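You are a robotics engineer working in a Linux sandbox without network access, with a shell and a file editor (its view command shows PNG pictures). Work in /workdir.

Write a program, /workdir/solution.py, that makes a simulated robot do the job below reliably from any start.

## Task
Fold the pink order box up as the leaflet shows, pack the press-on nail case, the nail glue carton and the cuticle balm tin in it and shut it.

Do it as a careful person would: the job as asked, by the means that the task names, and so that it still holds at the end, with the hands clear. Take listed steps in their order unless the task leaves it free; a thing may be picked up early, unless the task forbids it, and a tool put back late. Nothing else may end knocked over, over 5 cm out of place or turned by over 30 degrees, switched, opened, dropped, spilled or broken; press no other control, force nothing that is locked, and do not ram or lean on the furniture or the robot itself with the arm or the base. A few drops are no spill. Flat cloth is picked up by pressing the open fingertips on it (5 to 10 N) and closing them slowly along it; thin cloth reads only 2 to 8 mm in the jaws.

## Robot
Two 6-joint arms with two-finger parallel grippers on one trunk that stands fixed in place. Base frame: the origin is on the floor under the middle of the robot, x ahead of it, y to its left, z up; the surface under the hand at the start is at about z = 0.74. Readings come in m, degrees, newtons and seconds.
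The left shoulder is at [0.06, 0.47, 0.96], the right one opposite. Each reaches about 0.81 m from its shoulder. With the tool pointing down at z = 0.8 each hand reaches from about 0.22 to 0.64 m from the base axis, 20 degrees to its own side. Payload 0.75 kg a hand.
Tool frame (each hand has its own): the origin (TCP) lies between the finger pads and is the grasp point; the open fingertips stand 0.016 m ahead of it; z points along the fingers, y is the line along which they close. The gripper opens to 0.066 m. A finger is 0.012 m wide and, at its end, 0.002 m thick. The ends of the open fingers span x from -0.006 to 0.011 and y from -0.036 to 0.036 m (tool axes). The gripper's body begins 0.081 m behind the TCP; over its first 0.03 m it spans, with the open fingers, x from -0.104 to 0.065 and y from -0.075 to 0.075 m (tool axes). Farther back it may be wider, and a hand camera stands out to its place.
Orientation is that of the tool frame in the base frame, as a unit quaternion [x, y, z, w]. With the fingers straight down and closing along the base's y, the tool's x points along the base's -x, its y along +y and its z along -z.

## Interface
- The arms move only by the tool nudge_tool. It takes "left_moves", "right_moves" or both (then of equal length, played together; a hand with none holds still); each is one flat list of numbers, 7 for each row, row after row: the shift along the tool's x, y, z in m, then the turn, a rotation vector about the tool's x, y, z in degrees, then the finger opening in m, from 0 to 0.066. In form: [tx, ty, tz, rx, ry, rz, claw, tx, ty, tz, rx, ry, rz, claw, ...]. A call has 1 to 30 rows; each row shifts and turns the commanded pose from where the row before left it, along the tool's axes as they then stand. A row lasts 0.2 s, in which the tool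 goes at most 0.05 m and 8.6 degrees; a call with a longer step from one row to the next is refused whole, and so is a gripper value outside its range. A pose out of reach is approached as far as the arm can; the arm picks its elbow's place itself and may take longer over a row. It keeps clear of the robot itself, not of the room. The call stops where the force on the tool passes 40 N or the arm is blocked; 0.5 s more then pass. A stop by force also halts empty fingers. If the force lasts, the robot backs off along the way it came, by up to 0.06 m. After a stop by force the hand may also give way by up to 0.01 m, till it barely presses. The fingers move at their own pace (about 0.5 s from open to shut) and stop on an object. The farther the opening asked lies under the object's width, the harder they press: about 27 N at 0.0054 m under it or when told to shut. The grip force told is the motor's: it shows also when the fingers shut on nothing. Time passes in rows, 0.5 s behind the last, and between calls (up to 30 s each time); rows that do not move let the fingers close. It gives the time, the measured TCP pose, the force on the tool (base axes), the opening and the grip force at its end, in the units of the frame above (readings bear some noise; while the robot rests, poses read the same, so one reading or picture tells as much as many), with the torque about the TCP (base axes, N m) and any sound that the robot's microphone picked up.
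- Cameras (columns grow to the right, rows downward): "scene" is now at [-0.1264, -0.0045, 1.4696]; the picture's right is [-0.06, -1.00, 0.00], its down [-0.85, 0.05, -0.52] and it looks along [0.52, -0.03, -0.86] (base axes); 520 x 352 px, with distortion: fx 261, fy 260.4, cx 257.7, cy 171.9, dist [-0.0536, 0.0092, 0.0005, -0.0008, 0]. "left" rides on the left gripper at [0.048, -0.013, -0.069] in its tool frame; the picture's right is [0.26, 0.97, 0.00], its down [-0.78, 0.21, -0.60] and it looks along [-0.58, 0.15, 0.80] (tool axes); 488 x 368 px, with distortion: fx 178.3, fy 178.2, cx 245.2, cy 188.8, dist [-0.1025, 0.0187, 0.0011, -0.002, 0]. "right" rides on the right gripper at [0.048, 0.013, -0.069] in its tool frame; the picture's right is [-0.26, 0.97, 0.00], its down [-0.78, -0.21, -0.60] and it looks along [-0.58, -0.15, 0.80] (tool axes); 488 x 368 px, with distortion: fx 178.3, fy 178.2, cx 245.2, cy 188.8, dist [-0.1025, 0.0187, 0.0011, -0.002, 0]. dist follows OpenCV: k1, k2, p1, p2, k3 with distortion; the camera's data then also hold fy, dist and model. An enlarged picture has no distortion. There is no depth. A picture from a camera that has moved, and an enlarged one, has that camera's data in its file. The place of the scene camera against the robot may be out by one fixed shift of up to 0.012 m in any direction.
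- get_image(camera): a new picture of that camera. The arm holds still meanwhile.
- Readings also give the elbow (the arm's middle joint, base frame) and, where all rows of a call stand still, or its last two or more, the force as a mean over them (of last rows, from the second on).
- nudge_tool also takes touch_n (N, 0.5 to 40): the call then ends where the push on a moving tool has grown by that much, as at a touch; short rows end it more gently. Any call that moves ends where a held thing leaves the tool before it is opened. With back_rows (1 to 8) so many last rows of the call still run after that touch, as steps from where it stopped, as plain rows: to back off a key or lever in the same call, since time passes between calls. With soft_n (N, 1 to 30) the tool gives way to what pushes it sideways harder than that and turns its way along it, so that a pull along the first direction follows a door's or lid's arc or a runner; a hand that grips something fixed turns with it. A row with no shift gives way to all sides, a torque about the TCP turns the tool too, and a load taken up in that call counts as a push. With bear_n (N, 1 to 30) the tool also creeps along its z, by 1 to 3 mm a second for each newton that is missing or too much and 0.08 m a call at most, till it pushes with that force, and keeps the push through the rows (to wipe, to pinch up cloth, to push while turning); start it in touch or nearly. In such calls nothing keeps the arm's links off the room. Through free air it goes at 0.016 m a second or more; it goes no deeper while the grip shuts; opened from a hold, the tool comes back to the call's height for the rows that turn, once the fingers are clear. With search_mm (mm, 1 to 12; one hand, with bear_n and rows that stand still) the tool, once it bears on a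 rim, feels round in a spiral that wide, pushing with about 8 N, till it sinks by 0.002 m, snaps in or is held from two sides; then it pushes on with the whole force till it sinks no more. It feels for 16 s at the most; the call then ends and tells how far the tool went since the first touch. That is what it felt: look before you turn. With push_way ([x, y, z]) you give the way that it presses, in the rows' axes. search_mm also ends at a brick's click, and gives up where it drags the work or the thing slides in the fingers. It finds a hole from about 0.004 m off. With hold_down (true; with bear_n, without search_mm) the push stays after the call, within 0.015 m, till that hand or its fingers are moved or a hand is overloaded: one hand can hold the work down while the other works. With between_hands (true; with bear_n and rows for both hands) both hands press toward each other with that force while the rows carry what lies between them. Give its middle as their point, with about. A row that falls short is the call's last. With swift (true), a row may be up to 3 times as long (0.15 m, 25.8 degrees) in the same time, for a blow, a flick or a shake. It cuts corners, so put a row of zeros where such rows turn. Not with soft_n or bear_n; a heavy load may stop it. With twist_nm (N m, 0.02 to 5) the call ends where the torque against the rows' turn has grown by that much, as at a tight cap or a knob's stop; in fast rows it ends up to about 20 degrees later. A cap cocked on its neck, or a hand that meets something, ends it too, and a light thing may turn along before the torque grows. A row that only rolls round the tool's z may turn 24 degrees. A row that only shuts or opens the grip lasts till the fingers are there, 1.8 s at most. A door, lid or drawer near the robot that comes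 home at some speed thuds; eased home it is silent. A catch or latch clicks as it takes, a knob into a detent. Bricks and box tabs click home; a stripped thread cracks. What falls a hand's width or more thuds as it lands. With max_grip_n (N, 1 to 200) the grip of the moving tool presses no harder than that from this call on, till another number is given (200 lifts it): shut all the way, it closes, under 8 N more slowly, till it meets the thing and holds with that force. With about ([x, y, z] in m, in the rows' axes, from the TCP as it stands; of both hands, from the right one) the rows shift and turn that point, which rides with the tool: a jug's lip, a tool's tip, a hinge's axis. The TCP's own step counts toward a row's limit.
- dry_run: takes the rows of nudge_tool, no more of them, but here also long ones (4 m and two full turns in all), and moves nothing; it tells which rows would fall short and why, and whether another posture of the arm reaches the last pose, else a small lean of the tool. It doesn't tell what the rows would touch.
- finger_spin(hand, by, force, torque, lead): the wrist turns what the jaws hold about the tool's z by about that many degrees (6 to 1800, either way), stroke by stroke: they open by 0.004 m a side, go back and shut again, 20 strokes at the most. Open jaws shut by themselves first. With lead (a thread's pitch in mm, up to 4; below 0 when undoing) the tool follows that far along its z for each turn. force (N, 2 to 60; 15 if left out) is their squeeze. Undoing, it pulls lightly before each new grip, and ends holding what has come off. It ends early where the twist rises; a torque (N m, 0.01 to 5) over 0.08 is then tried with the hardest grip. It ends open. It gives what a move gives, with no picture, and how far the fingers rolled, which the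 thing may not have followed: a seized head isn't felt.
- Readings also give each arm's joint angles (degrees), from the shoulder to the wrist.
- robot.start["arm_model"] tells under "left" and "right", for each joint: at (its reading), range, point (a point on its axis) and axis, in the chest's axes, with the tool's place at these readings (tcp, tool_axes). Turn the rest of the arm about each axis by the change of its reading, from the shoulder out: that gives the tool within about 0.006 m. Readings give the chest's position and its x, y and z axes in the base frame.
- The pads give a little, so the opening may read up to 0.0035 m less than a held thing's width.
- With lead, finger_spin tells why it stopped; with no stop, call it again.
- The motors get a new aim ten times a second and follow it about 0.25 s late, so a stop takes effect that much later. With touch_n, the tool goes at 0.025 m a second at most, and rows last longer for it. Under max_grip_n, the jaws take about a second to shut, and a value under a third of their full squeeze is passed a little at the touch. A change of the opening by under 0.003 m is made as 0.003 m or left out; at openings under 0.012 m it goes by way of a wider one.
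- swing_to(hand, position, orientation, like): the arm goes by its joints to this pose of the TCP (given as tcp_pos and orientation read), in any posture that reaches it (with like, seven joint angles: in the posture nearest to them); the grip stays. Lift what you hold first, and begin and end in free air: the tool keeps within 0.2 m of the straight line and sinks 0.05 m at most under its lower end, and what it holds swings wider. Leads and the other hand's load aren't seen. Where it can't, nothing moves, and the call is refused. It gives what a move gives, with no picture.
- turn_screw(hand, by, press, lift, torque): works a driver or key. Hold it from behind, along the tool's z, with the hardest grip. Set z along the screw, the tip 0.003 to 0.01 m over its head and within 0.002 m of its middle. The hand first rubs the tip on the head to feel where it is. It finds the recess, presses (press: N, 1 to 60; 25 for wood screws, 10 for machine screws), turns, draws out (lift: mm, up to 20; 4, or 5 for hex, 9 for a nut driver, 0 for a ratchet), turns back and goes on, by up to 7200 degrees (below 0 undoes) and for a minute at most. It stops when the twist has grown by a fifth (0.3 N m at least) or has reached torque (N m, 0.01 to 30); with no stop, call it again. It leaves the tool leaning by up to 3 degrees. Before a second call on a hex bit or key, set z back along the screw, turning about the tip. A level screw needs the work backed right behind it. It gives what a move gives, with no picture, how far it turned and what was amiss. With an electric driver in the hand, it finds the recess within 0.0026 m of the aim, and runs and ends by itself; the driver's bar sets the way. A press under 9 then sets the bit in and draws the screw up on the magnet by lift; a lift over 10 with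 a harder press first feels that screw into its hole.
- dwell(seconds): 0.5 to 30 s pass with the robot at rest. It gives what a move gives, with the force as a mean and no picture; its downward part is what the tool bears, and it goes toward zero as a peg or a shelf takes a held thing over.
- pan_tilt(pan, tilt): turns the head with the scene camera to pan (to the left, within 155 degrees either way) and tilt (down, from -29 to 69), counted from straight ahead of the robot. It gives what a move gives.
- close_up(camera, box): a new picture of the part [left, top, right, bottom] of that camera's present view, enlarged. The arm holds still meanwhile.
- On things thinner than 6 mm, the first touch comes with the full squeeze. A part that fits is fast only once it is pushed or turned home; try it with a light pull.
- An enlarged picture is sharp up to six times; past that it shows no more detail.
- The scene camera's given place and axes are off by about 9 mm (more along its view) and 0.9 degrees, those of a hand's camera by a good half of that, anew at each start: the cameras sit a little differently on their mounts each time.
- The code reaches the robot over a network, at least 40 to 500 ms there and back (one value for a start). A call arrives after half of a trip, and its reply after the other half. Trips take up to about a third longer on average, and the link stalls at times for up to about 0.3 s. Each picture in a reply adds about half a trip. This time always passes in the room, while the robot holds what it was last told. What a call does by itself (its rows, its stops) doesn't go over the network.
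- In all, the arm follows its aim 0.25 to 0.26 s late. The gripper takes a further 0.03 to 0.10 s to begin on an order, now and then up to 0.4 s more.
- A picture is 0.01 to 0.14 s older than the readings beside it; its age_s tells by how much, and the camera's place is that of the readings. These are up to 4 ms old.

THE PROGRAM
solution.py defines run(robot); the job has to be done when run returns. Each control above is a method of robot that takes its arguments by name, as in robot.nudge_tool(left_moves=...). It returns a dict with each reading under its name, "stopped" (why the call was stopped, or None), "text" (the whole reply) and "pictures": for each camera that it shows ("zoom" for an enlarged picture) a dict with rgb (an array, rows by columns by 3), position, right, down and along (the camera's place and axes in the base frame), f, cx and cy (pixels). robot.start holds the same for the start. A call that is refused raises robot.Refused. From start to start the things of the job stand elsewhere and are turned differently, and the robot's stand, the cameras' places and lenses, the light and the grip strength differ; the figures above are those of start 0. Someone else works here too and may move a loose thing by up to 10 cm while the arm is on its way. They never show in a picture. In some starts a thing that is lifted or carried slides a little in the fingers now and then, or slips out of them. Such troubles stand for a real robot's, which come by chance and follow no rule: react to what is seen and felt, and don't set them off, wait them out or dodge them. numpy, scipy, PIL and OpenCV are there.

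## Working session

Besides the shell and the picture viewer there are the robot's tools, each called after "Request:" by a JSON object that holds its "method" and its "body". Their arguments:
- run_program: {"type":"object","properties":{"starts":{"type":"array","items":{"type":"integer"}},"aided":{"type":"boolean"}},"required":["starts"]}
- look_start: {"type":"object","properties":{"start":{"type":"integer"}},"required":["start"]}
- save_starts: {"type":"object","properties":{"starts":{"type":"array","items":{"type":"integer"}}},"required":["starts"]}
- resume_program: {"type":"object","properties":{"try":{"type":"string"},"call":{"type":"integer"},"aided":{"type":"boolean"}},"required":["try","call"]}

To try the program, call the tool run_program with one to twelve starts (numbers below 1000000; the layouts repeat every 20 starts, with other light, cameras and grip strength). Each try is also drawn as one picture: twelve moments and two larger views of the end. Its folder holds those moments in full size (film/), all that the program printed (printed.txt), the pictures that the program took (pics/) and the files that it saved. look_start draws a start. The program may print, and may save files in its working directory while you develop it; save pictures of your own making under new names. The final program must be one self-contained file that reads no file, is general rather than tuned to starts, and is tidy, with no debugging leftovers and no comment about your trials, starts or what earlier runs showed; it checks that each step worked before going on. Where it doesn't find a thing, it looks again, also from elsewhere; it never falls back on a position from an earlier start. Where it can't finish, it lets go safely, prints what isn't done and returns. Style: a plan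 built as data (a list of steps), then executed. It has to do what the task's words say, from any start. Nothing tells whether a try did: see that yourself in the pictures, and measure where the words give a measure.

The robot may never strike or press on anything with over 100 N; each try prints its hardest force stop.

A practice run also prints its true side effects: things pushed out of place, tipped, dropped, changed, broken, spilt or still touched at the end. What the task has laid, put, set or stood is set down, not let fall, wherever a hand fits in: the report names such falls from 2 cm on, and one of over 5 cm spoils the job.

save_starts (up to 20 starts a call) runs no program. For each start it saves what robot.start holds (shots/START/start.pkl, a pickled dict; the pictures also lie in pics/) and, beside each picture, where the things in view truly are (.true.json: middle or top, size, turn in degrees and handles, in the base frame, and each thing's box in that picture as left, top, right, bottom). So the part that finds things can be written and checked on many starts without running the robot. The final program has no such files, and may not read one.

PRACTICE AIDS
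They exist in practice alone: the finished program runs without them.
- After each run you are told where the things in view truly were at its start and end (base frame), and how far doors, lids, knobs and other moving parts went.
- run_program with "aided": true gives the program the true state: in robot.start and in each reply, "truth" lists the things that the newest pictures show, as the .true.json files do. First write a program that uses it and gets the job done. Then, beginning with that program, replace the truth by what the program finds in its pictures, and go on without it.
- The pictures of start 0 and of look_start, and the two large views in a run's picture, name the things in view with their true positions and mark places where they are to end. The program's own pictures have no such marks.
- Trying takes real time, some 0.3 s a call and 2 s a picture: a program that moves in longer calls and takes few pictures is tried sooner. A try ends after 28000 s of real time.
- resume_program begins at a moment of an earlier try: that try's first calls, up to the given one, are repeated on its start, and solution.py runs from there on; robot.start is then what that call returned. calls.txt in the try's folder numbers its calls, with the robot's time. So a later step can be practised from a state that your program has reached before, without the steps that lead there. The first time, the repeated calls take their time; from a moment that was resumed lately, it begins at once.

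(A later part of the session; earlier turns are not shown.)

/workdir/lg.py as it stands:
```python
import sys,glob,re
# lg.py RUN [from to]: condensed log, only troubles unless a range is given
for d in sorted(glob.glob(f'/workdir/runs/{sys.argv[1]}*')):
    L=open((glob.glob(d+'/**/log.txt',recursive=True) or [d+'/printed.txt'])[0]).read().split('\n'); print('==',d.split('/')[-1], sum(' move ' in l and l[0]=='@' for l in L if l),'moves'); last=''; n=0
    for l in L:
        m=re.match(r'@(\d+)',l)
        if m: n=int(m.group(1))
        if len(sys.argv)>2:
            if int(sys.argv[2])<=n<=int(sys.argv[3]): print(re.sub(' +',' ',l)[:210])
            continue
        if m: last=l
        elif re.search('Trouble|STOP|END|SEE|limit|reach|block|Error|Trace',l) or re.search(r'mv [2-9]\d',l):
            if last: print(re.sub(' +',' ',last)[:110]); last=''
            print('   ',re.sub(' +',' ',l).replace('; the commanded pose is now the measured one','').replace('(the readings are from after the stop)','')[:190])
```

```bash
cd /workdir && cat dbg.py && cat mk.py && python3 lg.py 095
```

```text
# ---- development aids (never part of the final program)
import pickle, base64, zlib, time
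np.set_printoptions(precision=1, suppress=True, linewidth=170)
import builtins
def print(*a):
    with open('log.txt', 'a') as f: builtins.print(*a, file=f)
    if VERBOSE or str(a[0]).startswith(('END', 'STOPPED')): builtins.print(*a)
TRUE_PTS = {'front': ('front wall', (0, -66.6), (0, -90.1)), 'top': ('wall top', (0, -113.6), (0, -117.1)), 'inner': ('inner wall', (0, -120.4), (0, -143.6)),
            'back': ('back wall', (0, 66.6), (0, 90.2)), 'lid': ('lid', (0, 113.7), (0, 175.2)), 'flap': ('lid flap', (0, 236.5), (0, 255.7))}
for _h, _s in (('left', -1), ('right', 1)):
    TRUE_PTS.update({_h + ' side': (_h + ' side', (_s * 81.5, 0), (_s * 105.1, 0)), _h + ' front ear': (_h + ' front ear', (_s * 105.8, -63.2), (_s * 105, -92.5)),
                     _h + ' back ear': (_h + ' back ear', (_s * 105.8, 63.2), (_s * 105, 89.8)), _h + ' wing': (_h + ' lid wing', (_s * 77, 175.3), None)})
KNOWN = []
def short(name): return ''.join(w[0] for w in name.split()) if ' ' in name else name
def true_state(truth, angles):
    angles = dict(angles); P, W = [], []; KNOWN[:] = [k for k, v in TRUE_PTS.items() if 'pink order box ' + v[0] in truth]
    for k, (nm, piv, cen) in TRUE_PTS.items():
        t = truth.get('pink order box ' + nm)
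        if t: angles[k] = t['now']
    poses = panel_poses(angles)
    for k, (nm, piv, cen) in TRUE_PTS.items():
        t = truth.get('pink order box ' + nm)
        if t:
            P.append(carry(poses[k], [*piv, 1.5])); W.append(t['pivot'])
            if cen: P.append(carry(poses[k], [*cen, 1.5])); W.append(t['centre'])
    if len(P) < 4: return None, angles
    P, W = np.array(P)[:, :2], np.array(W)[:, :2] * 1000
    p, w = P - P.mean(0), W - W.mean(0)
    yaw = np.degrees(np.arctan2(np.sum(p[:, 0] * w[:, 1] - p[:, 1] * w[:, 0]), np.sum(p * w)))
    return np.r_[W.mean(0) - rot_z(yaw)[:2, :2] @ P.mean(0), yaw], angles
class Spy:
    def __init__(self, robot, n=0):
        self._r, self.n, self.start, self.Refused, self.truth, self.t, self.pics = robot, n, robot.start, robot.Refused, {}, 0, 0
    def __getattr__(self, name):
        f = getattr(self._r, name)
        def call(**kw):
            r = f(**kw); self.n += 1; self.t = r.get('time_s', self.t)
            if 'time_s' in r: self.reply = r
            if r.get('pictures'):
                self.pics += 1
                if 'scene' in kw.get('camera', ''): self.truth = {}
                self.truth.update({t['name']: t for t in r.get('truth', [])})
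            extra = [l for l in r['text'].split('\n') if not l.startswith(('left_', 'right_', 'chest', 'head', 'time_s', 'taken', 'stops so far', 'hardest press')) and 'joints allow' not in l]
            if extra and name not in ('close_up', 'get_image'): print('   #', self.n, extra)
            return r
        return call
def patch(cls, name):
    def deco(new):
        old = getattr(cls, name)
        setattr(cls, name, lambda self, *a, **k: new(old, self, *a, **k))
    return deco
def checkpoint(job):
    s = {k: v for k, v in vars(job).items() if k not in ('robot', 'rig', 'ground', 'overview', 'found', 'busy', 'said', 'D')}
    s['arms'] = {n: vars(a) for n, a in job.rig.arms.items()}; s['clicks'] = job.rig.clicks; s['step'] = STEP[0]
    s['ground'] = {k: v.astype(np.float16) if v.dtype.kind == 'f' else v for k, v in vars(job.ground).items()}
    s['overview'] = {k: v for k, v in vars(job.overview).items() if k not in ('rgb', 'free')}
    s['found'] = {k: tuple(v) for k, v in job.found.items()}; s['D'] = getattr(job, 'D', None)
    open(f'ck_{job.robot.n}.pkl', 'wb').write(zlib.compress(pickle.dumps(s)))
def restore(robot):
    s = pickle.loads(zlib.decompress(base64.b64decode(SAVED))); job = Job(Spy(robot, SAVED_CALL))
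    for n, v in s.pop('arms').items(): vars(job.rig.arms[n]).update(v)
    job.rig.clicks = s.pop('clicks'); STEP[0] = s.pop('step')
    vars(job.ground).update({k: v.astype(float) if v.dtype.kind == 'f' else v for k, v in s.pop('ground').items()})
    job.overview = object.__new__(Picture); vars(job.overview).update(s.pop('overview'))
    if 'failures' in s: s['attempts'] = s.pop('failures')
    job.found = {k: Found(*v) for k, v in s.pop('found').items()}; vars(job).update(s)
    return job
STEP, FITS, OBS = [0], [], []
@patch(BoxFit, 'run')
def _(old, self, *a, **k):
    FITS.append(self); return old(self, *a, **k)
@patch(Job, 'observe')
def _(old, job, chains=(), *a, **k):
    del FITS[:]; before = (job.place.copy(), dict(job.angles))
    try: moved = old(job, chains, *a, **k)
    except Trouble: print('  SEE failed', job.robot.n, [round(f.support, 2) for f in FITS]); raise
    place, true = true_state(job.robot.truth, job.angles); names = [n for c in chains for n in c]; line = ''
    if place is not None:
        if getattr(job, 'D', None) is None: job.D = job.box @ inverse(on_table(place)); print('  D', job.place - place)
        E = inverse(job.D @ on_table(place)) @ job.box; e = np.r_[E[:2, 3], heading_of(E[:, 0])]
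        W = job.D @ on_table(place)
        OBS.append(dict(n=job.robot.n, before=before, chains=chains, keys=[int(p.rgb.sum()) for p in FITS[0].pictures], cams=[p.camera for p in FITS[0].pictures], place=np.r_[W[:2, 3], heading_of(W[:, 0])], true={k: true[k] for k in KNOWN}))
        pickle.dump(OBS, open('obs.pkl', 'wb'))
        if np.abs(e).max() > 2.5 or VERBOSE: line = f' err {e}'
        names += [n for n in CREASES if n not in names and abs(true[n] - job.angles[n]) > (5 if n != 'top' else 12)]
    sup = [round(float(f.support), 2) for f in FITS]
    if chains or len(names) > 1 or moved > 6 or min(sup) < 0.65 or VERBOSE:
        print(f'  see {job.robot.n} {sup} mv {moved:.0f}{line}', ' '.join(f'{short(n)} {job.angles[n]:.0f}' + (f'/{true[n]:.0f}' if n in KNOWN else '') for n in names))
    return moved
@patch(Job, 'advance')
def _(old, job, tasks, *a):
    checkpoint(job)
    if job.robot.n > STOP_CALL or sum(v for k, v in job.attempts.items() if k == tasks[0].name) >= STOP_TRIES: raise Trouble('debug stop')
    job.t0 = time.process_time(); job.ck = job.robot.n
    return old(job, tasks, *a)
@patch(Job, 'perform')
def _(old, job, task, c):
    hold = '' if c.hold is None else f' hold {c.hold.frame[:3, 3].round()} lean {np.degrees(np.arccos(-c.hold.frame[2, 2])):.0f}'
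    print(f'@{job.ck} t{job.robot.t:.0f} {task.name}: {c.worker.name[0].upper()}{c.style}{c.flip} m{c.margin:.0f}{hold} cpu {time.process_time() - job.t0:.0f}')
    return old(job, task, c)
@patch(Job, 'transfer')
def _(old, job, t):
    print(f'@{job.ck} t{job.robot.t:.0f} move {t.arm.name[0].upper()} {job.place.round()} > {t.route[5].round()} > {t.route[-1].round()} cpu {time.process_time() - job.t0:.0f}')
    return old(job, t)
@patch(Job, 'locate')
def _(old, job, article):
    f = old(job, article); t = next((v for k, v in job.robot.truth.items() if article.name in k), None); line = ''
    if t and getattr(job, 'D', None) is not None:
        p = carry(job.D, np.array(t['centre']) * 1000); line = f' err {f.place[:2] - p[:2]} yaw {wrap(2 * (f.place[2] - t["yaw"])) / 2:.0f} z {p[2] - TABLE_Z:.0f}'
    if VERBOSE or f.score < 0.5 or (line and np.abs(f.place[:2] - p[:2]).max() > 3): print(f'  {short(article.name)} {f.place.round()} in box {carry(inverse(job.box), np.r_[f.place[:2], 0])[:2]} fl {f.floor} sc {f.score:.2f}{line}')
    return f
@patch(Hand, 'take')
def _(old, hand, *a):
    old(hand, *a)
    if VERBOSE: print('   take', round(hand.arm.gap, 1))
@patch(Hand, 'go')
def _(old, hand, *w, **k):
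    old(hand, *w, **k)
    if VERBOSE > 1: print('   go', hand.rig.robot.n, hand.arm.name[0], 'z %.0f' % w[-1].frame[2, 3], 'miss', hand.miss(w[-1]), 'push', w[-1].push, 'gap %.1f' % hand.arm.gap, 'G', hand.rig.robot.reply[hand.arm.name + '_grasp_force'])
    if VERBOSE > 2: peek(hand.job, hand.arm)
SAID = {}
def peek(job, arm):
    job.robot.close_up(camera='scene', box=PEEK(job)); job.robot.get_image(camera=arm.name); job.robot.n
    place, true = true_state(job.robot.truth, job.angles); new = {k: true[k] for k in KNOWN if abs(true[k] - SAID.get(k, job.angles[k])) > 1.5}; SAID.update(new)
    E = inverse(job.box) @ job.D @ on_table(place) if place is not None else np.eye(4)
    print('      ', job.robot.n, 'box', np.r_[E[:2, 3], heading_of(E[:, 0])], ' '.join(f'{short(k)} {v:.0f}' for k, v in new.items()))
def PEEK(job):
    uv = job.overview.project(carry(job.box, [0, 20, 30]))[0]; uv = np.clip(uv, [75, 51], job.overview.size - [76, 52])
    return [int(v) for v in (*uv - [74, 50], *uv + [74, 50])]
@patch(Rig, 'grip')
def _(old, rig, arm, *a, **k):
    g = old(rig, arm, *a, **k)
    if VERBOSE > 1: print('   grip', rig.robot.n, round(g, 1))
    if VERBOSE > 2: peek(JOB[0], arm)
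    return g
JOB = []
_calibrate = calibrate
def calibrate(arms, place, scene, rim, views):
    r = _calibrate(arms, place, scene, rim, views)
    print('  cal', r[0], 'worst %.2f' % r[2], len(rim.points), [len(v.rim.points) for v in views])
    return r
def run(robot):
    job = restore(robot) if SAVED else Job(Spy(robot))
    JOB.append(job)
    try:
        if not SAVED and not any(job.calibrate() for _ in range(3)): raise Trouble('calibration')
        if FIRST_STEP is not None: STEP[0] = FIRST_STEP
        EXTRA(job)
        while STEP[0] < STOP_STEP:
            job.complete(PLAN[STEP[0]]); STEP[0] += 1
        checkpoint(job); print('END', job.robot.n, 'pics', job.robot.pics, 't', job.robot.t)
    except Trouble as trouble:
        print('STOPPED', trouble, 'step', STEP[0], 'call', job.robot.n)
def EXTRA(job): pass
"""mk.py [final] [from=RUN:CALL] [steps=N] [calls=N] [v=N] [x=file]"""
import glob, sys, base64
opt = dict(a.split('=') if '=' in a else (a, 1) for a in sys.argv[1:])
text = '\n\n'.join(open(f).read() for f in sorted(glob.glob('/workdir/src/*.py')))
if 'final' not in opt:
    saved, call = None, 0
    if 'from' in opt:
        run, call = opt['from'].split(':'); saved = base64.b64encode(open(glob.glob(f'/workdir/runs/{run}*/**/ck_{call}.pkl', recursive=True)[0], 'rb').read()).decode()
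    text += open('/workdir/dbg.py').read()
    text += f"SAVED, SAVED_CALL, STOP_STEP, STOP_CALL, STOP_TRIES, VERBOSE = {saved!r}, {call}, {opt.get('steps', 8)}, {opt.get('calls', 99999)}, {opt.get('tries', 99)}, {opt.get('v', 0)}\n"
    text += f"FIRST_STEP = {opt.get('step')}\n"
    if 'x' in opt: text += open(opt['x']).read()
open('/workdir/solution.py', 'w').write(text); compile(text, 's', 'exec'); print(len(text.split('\n')), 'lines')
== 095_start23 4 moves
@56 t152 left side's edge: L(24,)1 m15 hold [55. 0. 3.] lean 14 cpu 1
     # 72 ['stopped in row 4 (right hand): the force on the tool passed its limit at 44 N ']
    Trouble with the left side's edge: a move was stopped: stopped in row 4 (right hand): the force on the tool passed its limit at 44 N .
@149 t359 left side: L(8, -35)1 m15 hold [30. 24. 3.] lean 32 cpu 3
     # 172 ['stopped in row 1 (right hand): the force on the tool passed its limit at 51 N ']
    Trouble with the left side: a move was stopped: stopped in row 1 (right hand): the force on the tool passed its limit at 51 N .
@182 t429 left side: L(16, -35)1 m15 hold [30. 24. 3.] lean 24 cpu 3
    Trouble with the left side: the left finger slipped or stuck.
== 095_start24 5 moves
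@121 t322 left side's edge: R(-16,)1 m15 hold [55. 0. 3.] lean 39 cpu 1
    Trouble with the left side's edge: the right finger stuck.
@663 t1696 front edge: L(16,)0 m22 hold [ 0. 30. 3.] lean 14 cpu 1
    Trouble with the front edge: the left finger stuck.
== 095_start26 4 moves
@194 t395 left side's edge: L(24,)1 m19 hold [55. 0. 3.] lean 14 cpu 1
     # 209 ['stopped in row 7 (right hand): the force on the tool passed its limit at 46 N ']
    Trouble with the left side's edge: a move was stopped: stopped in row 7 (right hand): the force on the tool passed its limit at 46 N .
@219 t449 left side's edge: L(24,)0 m7 hold [55. 0. 3.] lean 24 cpu 1
     # 237 ['stopped in row 5 (right hand): the force on the tool passed its limit at 45 N ']
    Trouble with the left side's edge: a move was stopped: stopped in row 5 (right hand): the force on the tool passed its limit at 45 N .
@510 t1126 right front ear: R(0,)1 m15 hold [ -50. -145. 3.] lean 24 cpu 1
    Trouble with the right front ear: the right hand closed to 0.0 mm.
== 095_start59 4 moves
```

```bash
cd /workdir && wc -l src/* && cat src/80_job.py src/90_plan.py
```

```text
   135 src/10_geometry.py
   184 src/20_arms.py
   109 src/30_box.py
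   124 src/40_pictures.py
   106 src/45_room.py
   107 src/50_calibration.py
   159 src/55_tracking.py
    54 src/58_articles.py
   104 src/60_hands.py
   562 src/65_tasks.py
   189 src/70_planning.py
   252 src/80_job.py
    66 src/90_plan.py
  2151 total
# ---------------------------------------------------------------- the job

PARK = {"left": pose([300, 400, 1010], aim(0, 0)), "right": pose([290, -400, 1020], aim(0, 0))}


class Job:
    """What is known of the box and the things around it, and the means to look, to move and to do a task."""

    def __init__(self, robot):
        self.robot, self.rig, self.ground = robot, Rig(robot), Ground()
        self.place, self.angles = None, dict.fromkeys(CREASES, 0.0)
        self.scene_fix, self.overview = np.zeros(6), None
        self.found, self.low_spots = {}, []
        self.overfolded, self.attempts, self.finished, self.busy = {}, Counter(), set(), []

    @property
    def box(self):
        return on_table(self.place)

    def contains(self, place):
        return np.all(np.abs(carry(inverse(self.box), np.r_[place[:2], 0])[:2]) < [SIDE_X, WALL_Y])

    def overfold(self, name, usual, wanted, most):
        """How far to bend a crease so that it springs back to the wanted angle."""
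        if name not in self.overfolded or self.angles[name] < 60:
            return usual
        return min(most, self.overfolded[name] + (wanted - self.angles[name]) / 0.62)

    # ---- looking

    def scene(self, points=None):
        """A picture of the whole scene, or of the part around the points."""
        if points is None:
            reply = self.robot.get_image(camera="scene")
        else:
            uv, size = self.overview.project(points)[0], self.overview.size
            half = np.clip(np.max((np.ptp(uv, axis=0) + 22) / size), 1 / 6, 1) * size / 2
            middle = np.clip((uv.min(0) + uv.max(0)) / 2, half, size - half)
            reply = self.robot.close_up(camera="scene", box=[int(round(v)) for v in (*middle - half, *middle + half)])
        picture = Picture(next(iter(reply["pictures"].values())))
        picture.camera = nudged(picture.given, self.scene_fix)
        return picture

    def hand_picture(self, arm):
        picture = Picture(self.robot.get_image(camera=arm.name)["pictures"][arm.name])
        picture.camera = arm.tool @ arm.mount
        return picture

    def observe(self, chains=(), trust=0.0, hidden=False):
        """Measure the box's place and the angles of those creases anew; tells how far the box has moved.

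        If the arms may be hiding the box, not seeing it changes nothing."""
        before, angles, points = self.box, self.angles, card_points(self.angles)

        def fit_near(place):
            return BoxFit([self.scene(carry(on_table(place), points))], place, angles).run(chains, trust)

        fit = fit_near(self.place)
        if fit.support < 0.6:
            wide = BoxFit([self.scene()], self.place, angles).run(chains, trust, lost=True)
            fit = max(fit, fit_near(wide.place), key=lambda fit: fit.support)
        if fit.support < 0.45:
            if hidden:
                return 0.0
            raise Trouble("the box was not found again")
        sought = {name for chain in chains for name in chain}
        self.place = fit.place
        self.angles = {name: new if name in sought or abs(new - angles[name]) > 8 else angles[name] for name, new in fit.angles.items()}
        return np.linalg.norm(carry(self.box, points) - carry(before, points), axis=1).max()

    def locate(self, article, hidden=False):
        """Find an article where it was last seen, or else anywhere in view."""
        def near(place):
            picture = self.scene(carry(on_table(place), grid([-75, 75], [-75, 75], [10])))
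            floor = CARD if self.contains(place) else BOARD_HEIGHT * stands_on_board(picture, place)
            found = match_article(picture, article, place, 24, floor, 1.0)
            return found if article.depth or found.score < 0.3 else face_article(picture, article, found)

        found = near(self.found[article.name].place) if article.name in self.found else Found(None, 0, 0)
        if found.score < 0.55:
            rough = match_article(self.scene(), article, np.array([480.0, 0]), 480, BOARD_HEIGHT, 3.0)
            found = max(found, near(rough.place) if rough.score else found, key=lambda found: found.score)
        if found.score >= (0.45 if hidden else 0.3):
            self.found[article.name] = found
        elif not hidden:
            raise Trouble(f"the {article.name} was not found")
        return found

    def survey(self):
        self.overview = self.scene()
        for article in ARTICLES:
            rough = match_article(self.overview, article, np.array([480.0, 0]), 480, BOARD_HEIGHT, 3.0)
            if rough.score > 0.45 and not self.contains(rough.place):
                self.low_spots.append(rough.place[:2])
                self.found[article.name] = rough
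        self.ground.survey(self.overview, self.place, self.angles, self.low_spots)

    def find_blank(self):
        for pan, tilt in ((0, 56), (35, 52), (-35, 52), (0, 40), (0, 56)):
            self.robot.pan_tilt(pan=pan, tilt=tilt)
            self.place, share = find_flat_blank(self.scene())
            if share > 0.5:
                return self.survey()
        raise Trouble("the flat box was not found")

    def calibrate(self):
        """Find the blank and show it to both hands from several sides; tells whether all views agree."""
        for arm in self.rig.arms.values():
            self.park(arm)
        self.find_blank()
        scene, views = self.scene(carry(self.box, RIM_POINTS)), []
        rim = sight_rim(scene, self.place)
        for arm in self.rig.arms.values():
            lens = Picture(self.robot.start["pictures"][arm.name])
            for k, T in enumerate(survey_poses(arm, lens, self.box, self.ground)):
                self.hop(arm, T, (OPEN, 45.0)[k % 2])
                self.rig.dwell(1)
                picture = self.hand_picture(arm)
                views.append(HandView(arm, arm.q, arm.gap, picture, sight_rim(picture, self.place)))
            self.park(arm)
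        views = [view for view in views if len(view.rim.points) > 25]
        if len(rim.points) < 60 or min(sum(view.arm is arm for view in views) for arm in self.rig.arms.values()) < 3:
            return False
        self.place, self.scene_fix, worst = calibrate(list(self.rig.arms.values()), self.place, scene, rim, views)
        self.low_spots = []
        self.survey()
        return worst < 0.7 and self.observe() < 4

    # ---- moving

    def hop(self, arm, T, opening, load=()):
        """Through free air to a tool pose, in an arc that keeps clear of the box, the other arm and all else."""
        other = next(other for other in self.rig.arms.values() if other is not arm)
        card = np.zeros((0, 3)) if self.place is None else carry(self.box, card_points(self.angles))
        first, last, shares = arm.goal + arm.offset, arm.ik(T), steps(0, 1, 1 / 16)[:, None]
        home = arm.ik(PARK[arm.name]) - (first + last) / 2

        def arc(lift, retreat):
            detour = retreat * home * [1, 1, 1, 0, 0, 0] + lift * np.array([0, -1, 0, 0, 1, 0])
            return np.array([arm.fk(q) for q in first + shares * (last - first) + np.minimum(1, 2 - np.abs(4 * shares - 2)) * detour])

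        def merit(bulge):
            tools = arc(*bulge)[1:-1]
            ends = carry(tools, np.vstack([[TIP - 35 * Y, TIP + 35 * Y], *load]))
            gaps = [hand_gap(tools, card, max(opening, arm.gap)), self.ground.hand_room(tools), self.ground.gap(ends).min(1),
                    np.linalg.norm(ends[:, :, None] - card[::2], axis=-1).min((1, 2), initial=99), ends[..., 2].min(1) - TABLE_Z - 20,
                    hand_gap(tools, carry(other.target, hand_points(other.gap)), OPEN) - 15,
                    hand_gap(tools, other.forearm(other.target)) - 30, 30 + 5 * arm.slack(arm.joints_for(tools))]
            gaps = np.minimum(np.min(gaps, 0), 28)
            return gaps.min() + 0.5 * gaps.mean() - 0.25 * bulge[0] - 5 * bulge[1]

        tools = arc(*max(itertools.product((0, 4, 8, 14, 22), (0, 0.4, 0.8)), key=merit))
        self.rig.play({arm: self.rig.track(arm, [(T, opening, NONE) for T in tools[4::4]], 220, by_joints=True)}, rest=2)

    def park(self, arm):
        for _ in range(3):
            if self.attempt("going home", self.hop, arm, PARK[arm.name], OPEN):
                break
        self.rig.anchor(arm, PARK[arm.name])
        self.busy = [other for other in self.busy if other is not arm]

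    def let_go(self, arm):
        T, opening = arm.tool, 0.0 if arm.gap < 0.8 else min(OPEN, arm.gap + 16)
        self.rig.play({arm: self.rig.track(arm, [(T, arm.opening, NONE), (T, opening, NONE)], 60)}, rest=3, max_grip_n=200)
        ways = [raised(T @ pose(-back * UP), up) for back, up in ((25, 45), (0, 60), (45, 0))]
        way = max(ways, key=lambda T: min(0, arm.slack(arm.joints_for(T)), self.ground.hand_room(T)))
        self.rig.play({arm: self.rig.track(arm, [(way, opening, NONE)], 60)})

    def withdraw(self):
        """Let go of everything and bring the hands home, the last one in first."""
        for arm in self.busy[::-1]:
            self.attempt("letting go", self.let_go, arm)
            self.park(arm)

    @staticmethod
    def attempt(name, action, *arguments):
        try:
            action(*arguments)
        except Trouble as trouble:
            print(f"Trouble with {name}: {trouble}.")
            return False
        return True

    def arrive(self, hand, waypoint):
        """Come to a waypoint above the box, and see that the box is still where it was."""
        self.busy.append(hand.arm)
        hand.hop(waypoint)
        if self.observe(hidden=True) > 8:
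            raise Trouble("the box has been moved")

    def transfer(self, transfer):
        hand, grip = Hand(self, transfer.arm, transfer.flip), transfer.grip
        self.arrive(hand, aside(grip, 55 * UP))
        hand.go(aside(grip, 10 * UP), settle=True)
        hand.go(grip, speed=30, rest=1)
        if not grip.push.any():
            hand.take(0.8, 12)
            grip = aside(grip, 2 * UP, opening=0.0)
        hand.go(grip, *(grip._replace(frame=inverse(self.box) @ box @ grip.frame) for box in on_table(transfer.route[1:])), rest=1)
        self.place = transfer.route[-1]
        hand.go(aside(transfer.grip, NONE, opening=grip.opening), settle=not grip.push.any())
        self.rig.grip(hand.arm, transfer.grip.opening)
        hand.go(aside(transfer.grip, 55 * UP))
        self.park(hand.arm)

    def perform(self, task, choice):
        hand, way = Hand(self, choice.worker, choice.flip, choice.holder), task.way(*choice.style)
        if choice.holder:
            holder = Hand(self, choice.holder)
            self.arrive(holder, aside(choice.hold, 60 * UP))
            holder.go(aside(choice.hold, 8 * UP), speed=100, settle=True)
            holder.go(choice.hold._replace(push=-task.hold_force * UP), speed=30, rest=1)
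        self.arrive(hand, task.entry(*choice.style))
        task.perform(hand, *choice.style)
        hand.go(way[-1], speed=90)
        self.angles.update(task.outcome)
        self.park(hand.arm)
        if choice.holder:
            holder.go(choice.hold, aside(choice.hold, 60 * UP), speed=90)
            self.park(holder.arm)

    def advance(self, tasks):
        """Do the first task that can be done here; move the box beforehand where the hands would have too little room."""
        options = [Options(task) for task in tasks]
        for wanted in (7, 2, 0, None):
            choices = [option.choose(self.place) for option in options]
            task, choice = max(zip(tasks, choices), key=lambda pair: min(pair[1].margin, 7))
            if wanted is None or choice.margin >= wanted:
                break
            self.survey()
            transfer = better_station(self, options, max(choice.margin + 3, 0))
            if not transfer:
                break
            self.attempt("moving the box", self.transfer, transfer)
            self.withdraw()
            self.observe()
        if choice.margin < -2:
            raise Trouble(f"there is no place where the hands could work on the {task.name}")
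        smooth = self.attempt("the " + task.name, self.perform, task, choice)
        self.withdraw()
        (self.finished.add if smooth else self.finished.discard)(task.name)
        self.observe(task.chains, trust=4.0 * smooth)
        self.attempts.update([task.name, (task.name, choice.worker.name, (choice.style, choice.flip))])

    def complete(self, step):
        for _ in range(step.rounds):
            tasks = step.tasks(self)
            if not tasks:
                return
            self.advance(tasks)
        if step.tasks(self):
            raise Trouble("too many attempts failed")
# ---------------------------------------------------------------- the plan

def sides_left(job):
    return [(RaiseSide if job.angles[side + " side"] > 8 else LiftSide)(job, side) for side in SIDES if job.angles[side + " side"] < 85]


def ears_left(job):
    return [TurnEar(job, side, end) for end in ("back", "front") for side in SIDES if abs(job.angles[f"{side} {end} ear"] - 90.5) > 7]


def front_left(job):
    if job.angles["front"] > 80 and job.angles["top"] + job.angles["inner"] > 160 and (job.rig.clicks or job.attempts["inner wall"] > 2):
        return []
    if job.attempts["front wall"] and job.angles["top"] + job.angles["inner"] > 42:
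        return [BuildFront("inner wall", job)]
    return [LiftFront("front edge", job) if on_panel(job.angles, "inner", 0, INNER_EDGE_Y, 0)[2] < 9 else RaiseFront("front wall", job)]


def lid_left(job):
    if job.angles["back"] + job.angles["lid"] > 34:
        return [StandLid("back wall", job)] if job.angles["back"] < job.angles["lid"] + 8 else []
    return [LiftLid("lid's edge", job) if on_panel(job.angles, "flap", 0, EDGE_Y, 0)[2] < 9 else RaiseLid("open lid", job)]


def wings_left(job):
    return [TurnWing(job, side) for side in SIDES if abs(job.angles[side + " wing"] - 92) > 8]


def flap_left(job):
    return [] if 45 < job.angles["flap"] < 68 and job.angles["lid"] < 29 else [BendFlap("flap", job)]


def articles_left(job):
    """The first article that has not been set down in its place."""
    for article in ARTICLES:
        spot = carry(inverse(job.box), np.r_[job.locate(article).place[:2], 0])
        if np.linalg.norm(spot[:2] - article.slot[:2]) > 14 or (article.name not in job.finished and job.attempts[article.name] < 3):
            return [Pack(job, article)]
    return []


def shutting_left(job):
    return [] if job.angles["back"] + job.angles["lid"] > 172 else flap_left(job) or [ShutLid("lid", job)]


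Step = namedtuple("Step", "goal tasks rounds")
PLAN = [Step("stand both sides up", sides_left, 14),
        Step("turn the four ears in", ears_left, 10),
        Step("raise the front wall and lock the inner wall", front_left, 9),
        Step("raise the back wall and the lid", lid_left, 8),
        Step("fold the lid's wings in", wings_left, 6),
        Step("fold the lid's flap in", flap_left, 4),
        Step("pack the three articles", articles_left, 10),
        Step("shut the lid", shutting_left, 7)]


def run(robot):
    job, left = Job(robot), list(PLAN)
    try:
        if not any(job.calibrate() for _ in range(3)):
            raise Trouble("the arms could not be calibrated")
        while left:
            job.complete(left[0])
            print(f"Done: {left.pop(0).goal}.")
    except Trouble as trouble:
        print(f"Stopped: {trouble}. Not done: {'; '.join(step.goal for step in left)}.")
```

```bash
cd /workdir && cat src/60_hands.py src/20_arms.py
```

```text
# ---------------------------------------------------------------- a hand at work

# A waypoint's frame lies between the ends of the fingers and is given in the box's axes, as is its push.
# angles holds the creases that are bent meanwhile. A hand can take each frame in two ways, half a turn apart.
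Waypoint = namedtuple("Waypoint", "frame opening push angles", defaults=(NONE, {}))
FLIPS = np.array([pose(-TIP), pose(R=rot_z(180)) @ pose(-TIP)])


def jaws(heading, roll=0.0, pitch=0.0):
    """Fingers down, closing along the heading; roll lifts the front finger, which is the one on the heading's side."""
    return rot_z(heading) @ rot_y(-roll) @ rot_x(pitch) @ np.array([[0, 1, 0], [1, 0, 0], [0, 0, -1.0]])


def by_rear_finger(point, R, opening, push=NONE, angles=None):
    """The waypoint that puts the lowest corner of the rear fingertip at the point."""
    corner = [-np.clip(100 * R[2, 0], -5, 5), -opening / 2 - 0.6, 0]
    return Waypoint(pose(point - R @ corner, R), opening, push, angles or {})


def pinch(angles, name, point, heading, opening=0.0, back=0.0):
    """A pinch on a panel. The point and the way the fingers point are given as on the flat blank."""
    fingers = rot_z(heading)[:, 0]
    frame = pose(np.r_[point, CARD / 2][:3] - back * fingers, np.stack([np.cross(UP, fingers), UP, fingers], 1))
    return Waypoint(panel_poses(angles)[name] @ frame, opening, NONE, angles)


def aside(waypoint, shift, **changes):
    """The waypoint shifted, with no push."""
    return waypoint._replace(frame=pose(shift) @ waypoint.frame, **{"push": NONE, **changes})


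class Hand:
    """An arm at work on the box. The arm that holds the box meanwhile takes up half of its sideways push."""

    def __init__(self, job, arm, flip=0, holder=None):
        self.job, self.rig, self.arm, self.flip, self.holder = job, job.rig, arm, flip, holder

    def tool(self, waypoint):
        return self.job.box @ waypoint.frame @ FLIPS[self.flip]

    @property
    def rear_tip(self):
        return carry(inverse(self.job.box) @ self.arm.tool @ inverse(FLIPS[self.flip]), -self.arm.gap / 2 * Y)

    def miss(self, waypoint):
        """From the rear fingertip to where it should be."""
        return carry(waypoint.frame, -waypoint.opening / 2 * Y) - self.rear_tip

    def hop(self, waypoint, load=()):
        self.job.hop(self.arm, self.tool(waypoint), waypoint.opening, load)

    def go(self, *waypoints, speed=60.0, rest=0, settle=False):
        axes, holder = self.job.box[:3, :3], self.holder
        track = self.rig.track(self.arm, [(self.tool(w), w.opening, axes @ w.push) for w in waypoints], speed)
        tracks = {self.arm: track}
        if holder:
            tracks[holder] = [(holder.goal, 0.0, np.r_[-0.5 * push[:2], holder.push[2]]) for _, _, push in track]
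        self.rig.play(tracks, rest)
        if settle:
            self.rig.settle(self.arm)

    def follow(self, waypoints, most=12.0):
        """Along the waypoints against a load: the push is raised until the fingertip keeps up."""
        extra = 0.0
        self.go(waypoints[0], speed=30, rest=1)
        for before, waypoint in zip(waypoints, waypoints[1:]):
            way = unit(self.miss(waypoint) - self.miss(before))
            for _ in range(4):
                self.go(waypoint._replace(push=waypoint.push + extra * way), speed=30)
                miss = self.miss(waypoint)
                if np.linalg.norm(miss) > 20:
                    raise Trouble(f"the {self.arm.name} finger slipped or stuck")
                extra = np.clip(extra + 0.7 * (miss @ way) / self.arm.give(self.job.box[:3, :3] @ way), -4, most)
                if miss @ way < (1 if waypoint is waypoints[-1] else 4):
                    break

    def lift(self, at, top, step, squeeze):
        """Raise an edge by friction along the waypoints at(angle, squeeze); tells whether it is still on the finger.

        The aim stays just ahead of the fingertip, and the force on the jaws shows how hard the edge is really pressed."""
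        angles = steps(0, top, 1)
        heights = [self.miss(at(angle, 0))[2] + self.rear_tip[2] for angle in angles]
        angle, press, extra, touch = 0.0, squeeze, 0.0, at(0, squeeze)
        self.go(touch._replace(push=touch.push - 2 * UP), speed=30, rest=3)
        for count in range(10 + int(2 * top / step)):
            felt = 2 * self.arm.squeeze
            if angle > top - 2 or (felt < 0.7 and count > 1):
                return felt > 2
            press = np.clip(press + 0.5 * (squeeze - felt), 0, squeeze + 4)
            ahead = at(min(angle + step * np.interp(count, [1, 3], [0, 1]), top), press)
            way = unit(self.miss(at(angle + step, 0)) - self.miss(at(angle, 0)))
            self.go(ahead._replace(push=ahead.push + extra * way), speed=30)
            extra = np.clip(extra + 0.6 * (self.miss(ahead) @ way) / self.arm.give(self.job.box[:3, :3] @ way), -4, 14)
            angle = np.interp(self.rear_tip[2], heights, angles)
        raise Trouble(f"the {self.arm.name} finger stuck")

    def take(self, thinnest, thickest, force=200):
        """Shut the fingers on something of about that thickness."""
        if not thinnest < self.rig.grip(self.arm, 0, max_grip_n=force) < thickest:
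            raise Trouble(f"the {self.arm.name} hand closed to {self.arm.gap:.1f} mm")

    def keep(self, thinnest):
        if self.arm.gap < thinnest:
            raise Trouble(f"it slipped out of the {self.arm.name} hand")
# ---------------------------------------------------------------- arms

UPPER_ARM, ELBOW_SET, FOREARM, WRIST_TO_TCP = np.hypot(60.0, 300.0), np.degrees(np.arctan2(60, 300)), 300.0, 199.7
TIP = np.array([4.0, 0.0, 15.5])
JOINT_LAG = np.array([0.12, 0.55, 0.42, 0.2, 0.17, 0.13])
JOINT_SAG = np.array([0.0, 0.9, 0.45, 0.0, 0.0, 0.0])
JOINT_SPRING = np.array([65.0, 265.0, 227.0, 60.0, 60.0, 30.0])  # N m a radian
CAMERA_MOUNT = {"left": pose([47.8, -12.7, -69.3], rot_vec([-31.16, -23.98, 72.44])),
                "right": pose([47.8, 12.7, -69.3], rot_vec([-25.67, -33.40, 100.81]))}


class Arm:
    """One arm: its kinematics, the errors of its joint readings and the pose it was last told."""

    def __init__(self, name):
        self.name = name
        self.shoulder = np.array([60.0, -470.0 * SIDES[name], 960.0])
        self.offset, self.mount = np.zeros(6), CAMERA_MOUNT[name]
        self.sag, self.lead, self.push = JOINT_SAG, np.zeros(6), NONE
        self.q = self.goal = self.told = None
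        self.opening, self.gap, self.squeeze = OPEN, OPEN, 0.0

    def fk(self, q):
        upper = rot_z(q[0]) @ rot_y(q[1] + ELBOW_SET)
        fore = rot_z(q[0]) @ rot_y(q[1] + q[2])
        R = fore @ rot_z(q[3]) @ rot_y(q[4]) @ rot_z(q[5])
        return pose(self.shoulder + upper[:, 2] * UPPER_ARM + fore[:, 2] * FOREARM + R[:, 2] * WRIST_TO_TCP, R)

    def ik(self, T):
        """Joint angles for one pose or for an array of poses."""
        x, y, z = np.moveaxis(T[..., :3, 3] - T[..., :3, 2] * WRIST_TO_TCP - self.shoulder, -1, 0)
        bend = np.arccos(np.clip((x * x + y * y + z * z - UPPER_ARM ** 2 - FOREARM ** 2) / (2 * UPPER_ARM * FOREARM), -1, 1))
        up = np.arctan2(np.hypot(x, y), z) - np.arctan2(FOREARM * np.sin(bend), UPPER_ARM + FOREARM * np.cos(bend))
        turn, slope = np.arctan2(y, x)[..., None], (up + bend)[..., None]
        out = np.cos(turn) * T[..., 0, :3] + np.sin(turn) * T[..., 1, :3]
        v = np.cos(turn) * T[..., 1, :3] - np.sin(turn) * T[..., 0, :3]
        u, w = np.cos(slope) * out - np.sin(slope) * T[..., 2, :3], np.sin(slope) * out + np.cos(slope) * T[..., 2, :3]
        wrist = [np.arctan2(v[..., 2], u[..., 2]), np.arccos(np.clip(w[..., 2], -1, 1)), np.arctan2(w[..., 1], -w[..., 0])]
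        return np.degrees(np.stack([turn[..., 0], up, bend, *wrist], -1)) + [0, -ELBOW_SET, ELBOW_SET, 0, 0, 0]

    def joints_for(self, T):
        """The readings at which the tool truly is at T."""
        return self.ik(T) - self.offset

    @staticmethod
    def slack(q, spin=True):
        """Degrees left to the nearest joint limit or awkward posture."""
        q = np.moveaxis(q, -1, 0)
        return np.min([68 - q[1], q[1] + 60, (q[2] - 24) / 2, 160 - q[2], 120 - abs(q[3]), q[4] - 12, 122 - q[4],
                       172 - spin * abs(q[5])], 0)

    def forearm(self, T):
        """Points along the forearm for each of an array of tool poses."""
        q, wrist = self.ik(T), T[..., :3, 3] - T[..., :3, 2] * WRIST_TO_TCP
        slope = q[..., 1] + q[..., 2]
        along = np.stack([cos(q[..., 0]) * sin(slope), sin(q[..., 0]) * sin(slope), cos(slope)], -1)
        return wrist[..., None, :] - np.linspace(0, FOREARM, 7)[:, None] * along[..., None, :]

    def levers(self, q):
        """Metres that the fingertips go for a radian of each joint."""
        tips = [carry(self.fk(q + e), TIP) for e in np.vstack([np.zeros(6), 0.01 * np.eye(6)])]
        return (np.array(tips[1:]) - tips[0]) / 1000 / np.radians(0.01)

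    def give(self, way):
        """Millimetres that the fingertips yield that way for each newton."""
        return 1000 * np.sum((self.levers(self.goal) @ way) ** 2 / JOINT_SPRING)

    def command(self, q, opening, push):
        """The pose to tell the arm next, so that it comes to q and presses with that force."""
        wind_up = np.degrees(self.levers(q) @ push / JOINT_SPRING) if np.any(push) else 0
        self.lead = np.clip(self.lead + 8 * (q - self.goal), -JOINT_LAG, JOINT_LAG)
        self.goal, self.opening, self.push = q, opening, push
        self.told = self.fk(q - self.sag + self.lead + wind_up)
        return self.told

    def forget_command(self):
        """Take the measured pose as the commanded one, as the robot does at the start and after a stop."""
        self.told, self.goal, self.lead, self.sag, self.push = self.fk(self.q), self.q, np.zeros(6), JOINT_SAG, NONE

    @property
    def tool(self):
        """Where the tool truly is."""
        return self.fk(self.q + self.offset)

    @property
    def target(self):
        """Where the tool was last meant to be."""
        return self.fk(self.goal + self.offset)


class Rig:
    """Both arms, moved in joint space with their friction and sag made up for."""

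    def __init__(self, robot):
        self.robot, self.clicks = robot, 0
        self.arms = {name: Arm(name) for name in SIDES}
        self.read(robot.start)
        for arm in self.arms.values():
            arm.forget_command()

    def read(self, reply):
        self.clicks += " ".join(re.findall(r"heard:.*", reply["text"])).count("click")
        for name, arm in self.arms.items():
            R = Rotation.from_quat(reply[name + "_orientation"]).as_matrix()
            arm.q = arm.ik(pose(np.array(reply[name + "_tcp_pos"]) * 1000, R))
            arm.gap, arm.squeeze = reply[name + "_opening"] * 1000, reply[name + "_grasp_force"]
        return reply

    def anchor(self, arm, T=None):
        """Tell the arm as an absolute pose what it was last told, or else T."""
        if T is not None:
            arm.told, arm.goal, arm.lead, arm.sag, arm.push = T, arm.ik(T), np.zeros(6), JOINT_SAG, NONE
        try:
            self.read(self.robot.swing_to(hand=arm.name, position=list(arm.told[:3, 3] / 1000),
                                          orientation=list(Rotation.from_matrix(arm.told[:3, :3]).as_quat())))
        except self.robot.Refused:
            arm.forget_command()

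    def send(self, tracks, **options):
        """One call with a row for each (joints, opening, push); tells how many rows were run.

        Card that leaves the fingers stops the robot, but is no reason to give up."""
        states, moves = {arm: [dict(vars(arm))] for arm in tracks}, {arm.name + "_moves": [] for arm in tracks}
        for arm, track in tracks.items():
            for row in track:
                shift = inverse(arm.told) @ arm.command(*row)
                moves[arm.name + "_moves"] += [float(value) for value in (*shift[:3, 3] / 1000, *turn_of(shift[:3, :3]), row[1] / 1000)]
                states[arm].append(dict(vars(arm)))
        try:
            reply = self.robot.nudge_tool(**moves, **options)
        except self.robot.Refused as refusal:
            reply = {"stopped": f"refused: {refusal}"}
        why = reply["stopped"] or ("out of reach" if "short" in reply["text"] else "")
        count = int(re.search(r"row (\d+)", why).group(1)) if "left the tool" in why else len(track) * (not why)
        for arm in tracks:
            vars(arm).update(states[arm][count])
        if "text" in reply:
            self.read(reply)
        for arm in self.arms.values() if why else ():
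            self.anchor(arm) if count else arm.forget_command()
        if not count:
            raise Trouble(f"a move was stopped: {why}")
        return count

    def play(self, tracks, rest=0, **options):
        """Run {arm: [(joints, opening, push), ...]}, and then so many rows at rest."""
        first, count = 0, max(len(track) for track in tracks.values()) + rest
        tracks = {arm: list(track) + [track[-1]] * (count - len(track)) for arm, track in tracks.items()}
        while first < count:
            first += self.send({arm: track[first:first + 30] for arm, track in tracks.items()}, **options)

    @staticmethod
    def track(arm, waypoints, speed, by_joints=False):
        """Rows that lead through the waypoints (true pose, opening, push) at about that speed (mm a second)."""
        track, A, qa, opening, push = [], arm.target, arm.goal, arm.opening, arm.push
        for B, new_opening, new_push in waypoints:
            qb = arm.joints_for(B)
            if arm.slack(qb) < min(-3, arm.slack(qa)):
                raise Trouble(f"the {arm.name} hand cannot reach {B[:3, 3].round()}")
            needs = [np.linalg.norm(B[:3, 3] - A[:3, 3]) / (0.2 * speed), np.linalg.norm(turn_of(A[:3, :3].T @ B[:3, :3])) / 6,
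                     np.linalg.norm(new_push - push) / 3, by_joints * np.linalg.norm((qb - qa) / [3.5, 3.5, 4, 5, 5, 6])]
            for t in steps(0, max(needs) + 1e-6, 1)[1:] / (max(needs) + 1e-6):
                q = qa + (qb - qa) * t if by_joints else arm.joints_for(blend(A, B, t))
                track.append((q, opening + (new_opening - opening) * t, push + (new_push - push) * t))
            A, qa, opening, push = B, qb, new_opening, new_push
        return track

    def grip(self, arm, opening, **options):
        self.play({arm: [(arm.goal, opening, arm.push)]}, rest=4, **options)
        return arm.gap

    def dwell(self, seconds):
        self.read(self.robot.dwell(seconds=seconds))

    def settle(self, arm, tolerance=1.0):
        """In free air: trim the command until the tool is where it was meant to be."""
        for _ in range(4):
            if np.linalg.norm(arm.tool[:3, 3] - arm.target[:3, 3]) < tolerance:
                break
            miss = np.clip(arm.goal - arm.q, -2, 2)
            lead = np.clip(arm.lead + 12 * miss, -JOINT_LAG, JOINT_LAG)
            arm.sag = np.clip(arm.sag - 0.8 * miss * (lead * arm.lead > 0), JOINT_SAG - 1.2, JOINT_SAG + 1.2)
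            arm.lead = lead
            self.play({arm: [(arm.goal, arm.opening, arm.push)]}, rest=1)
```

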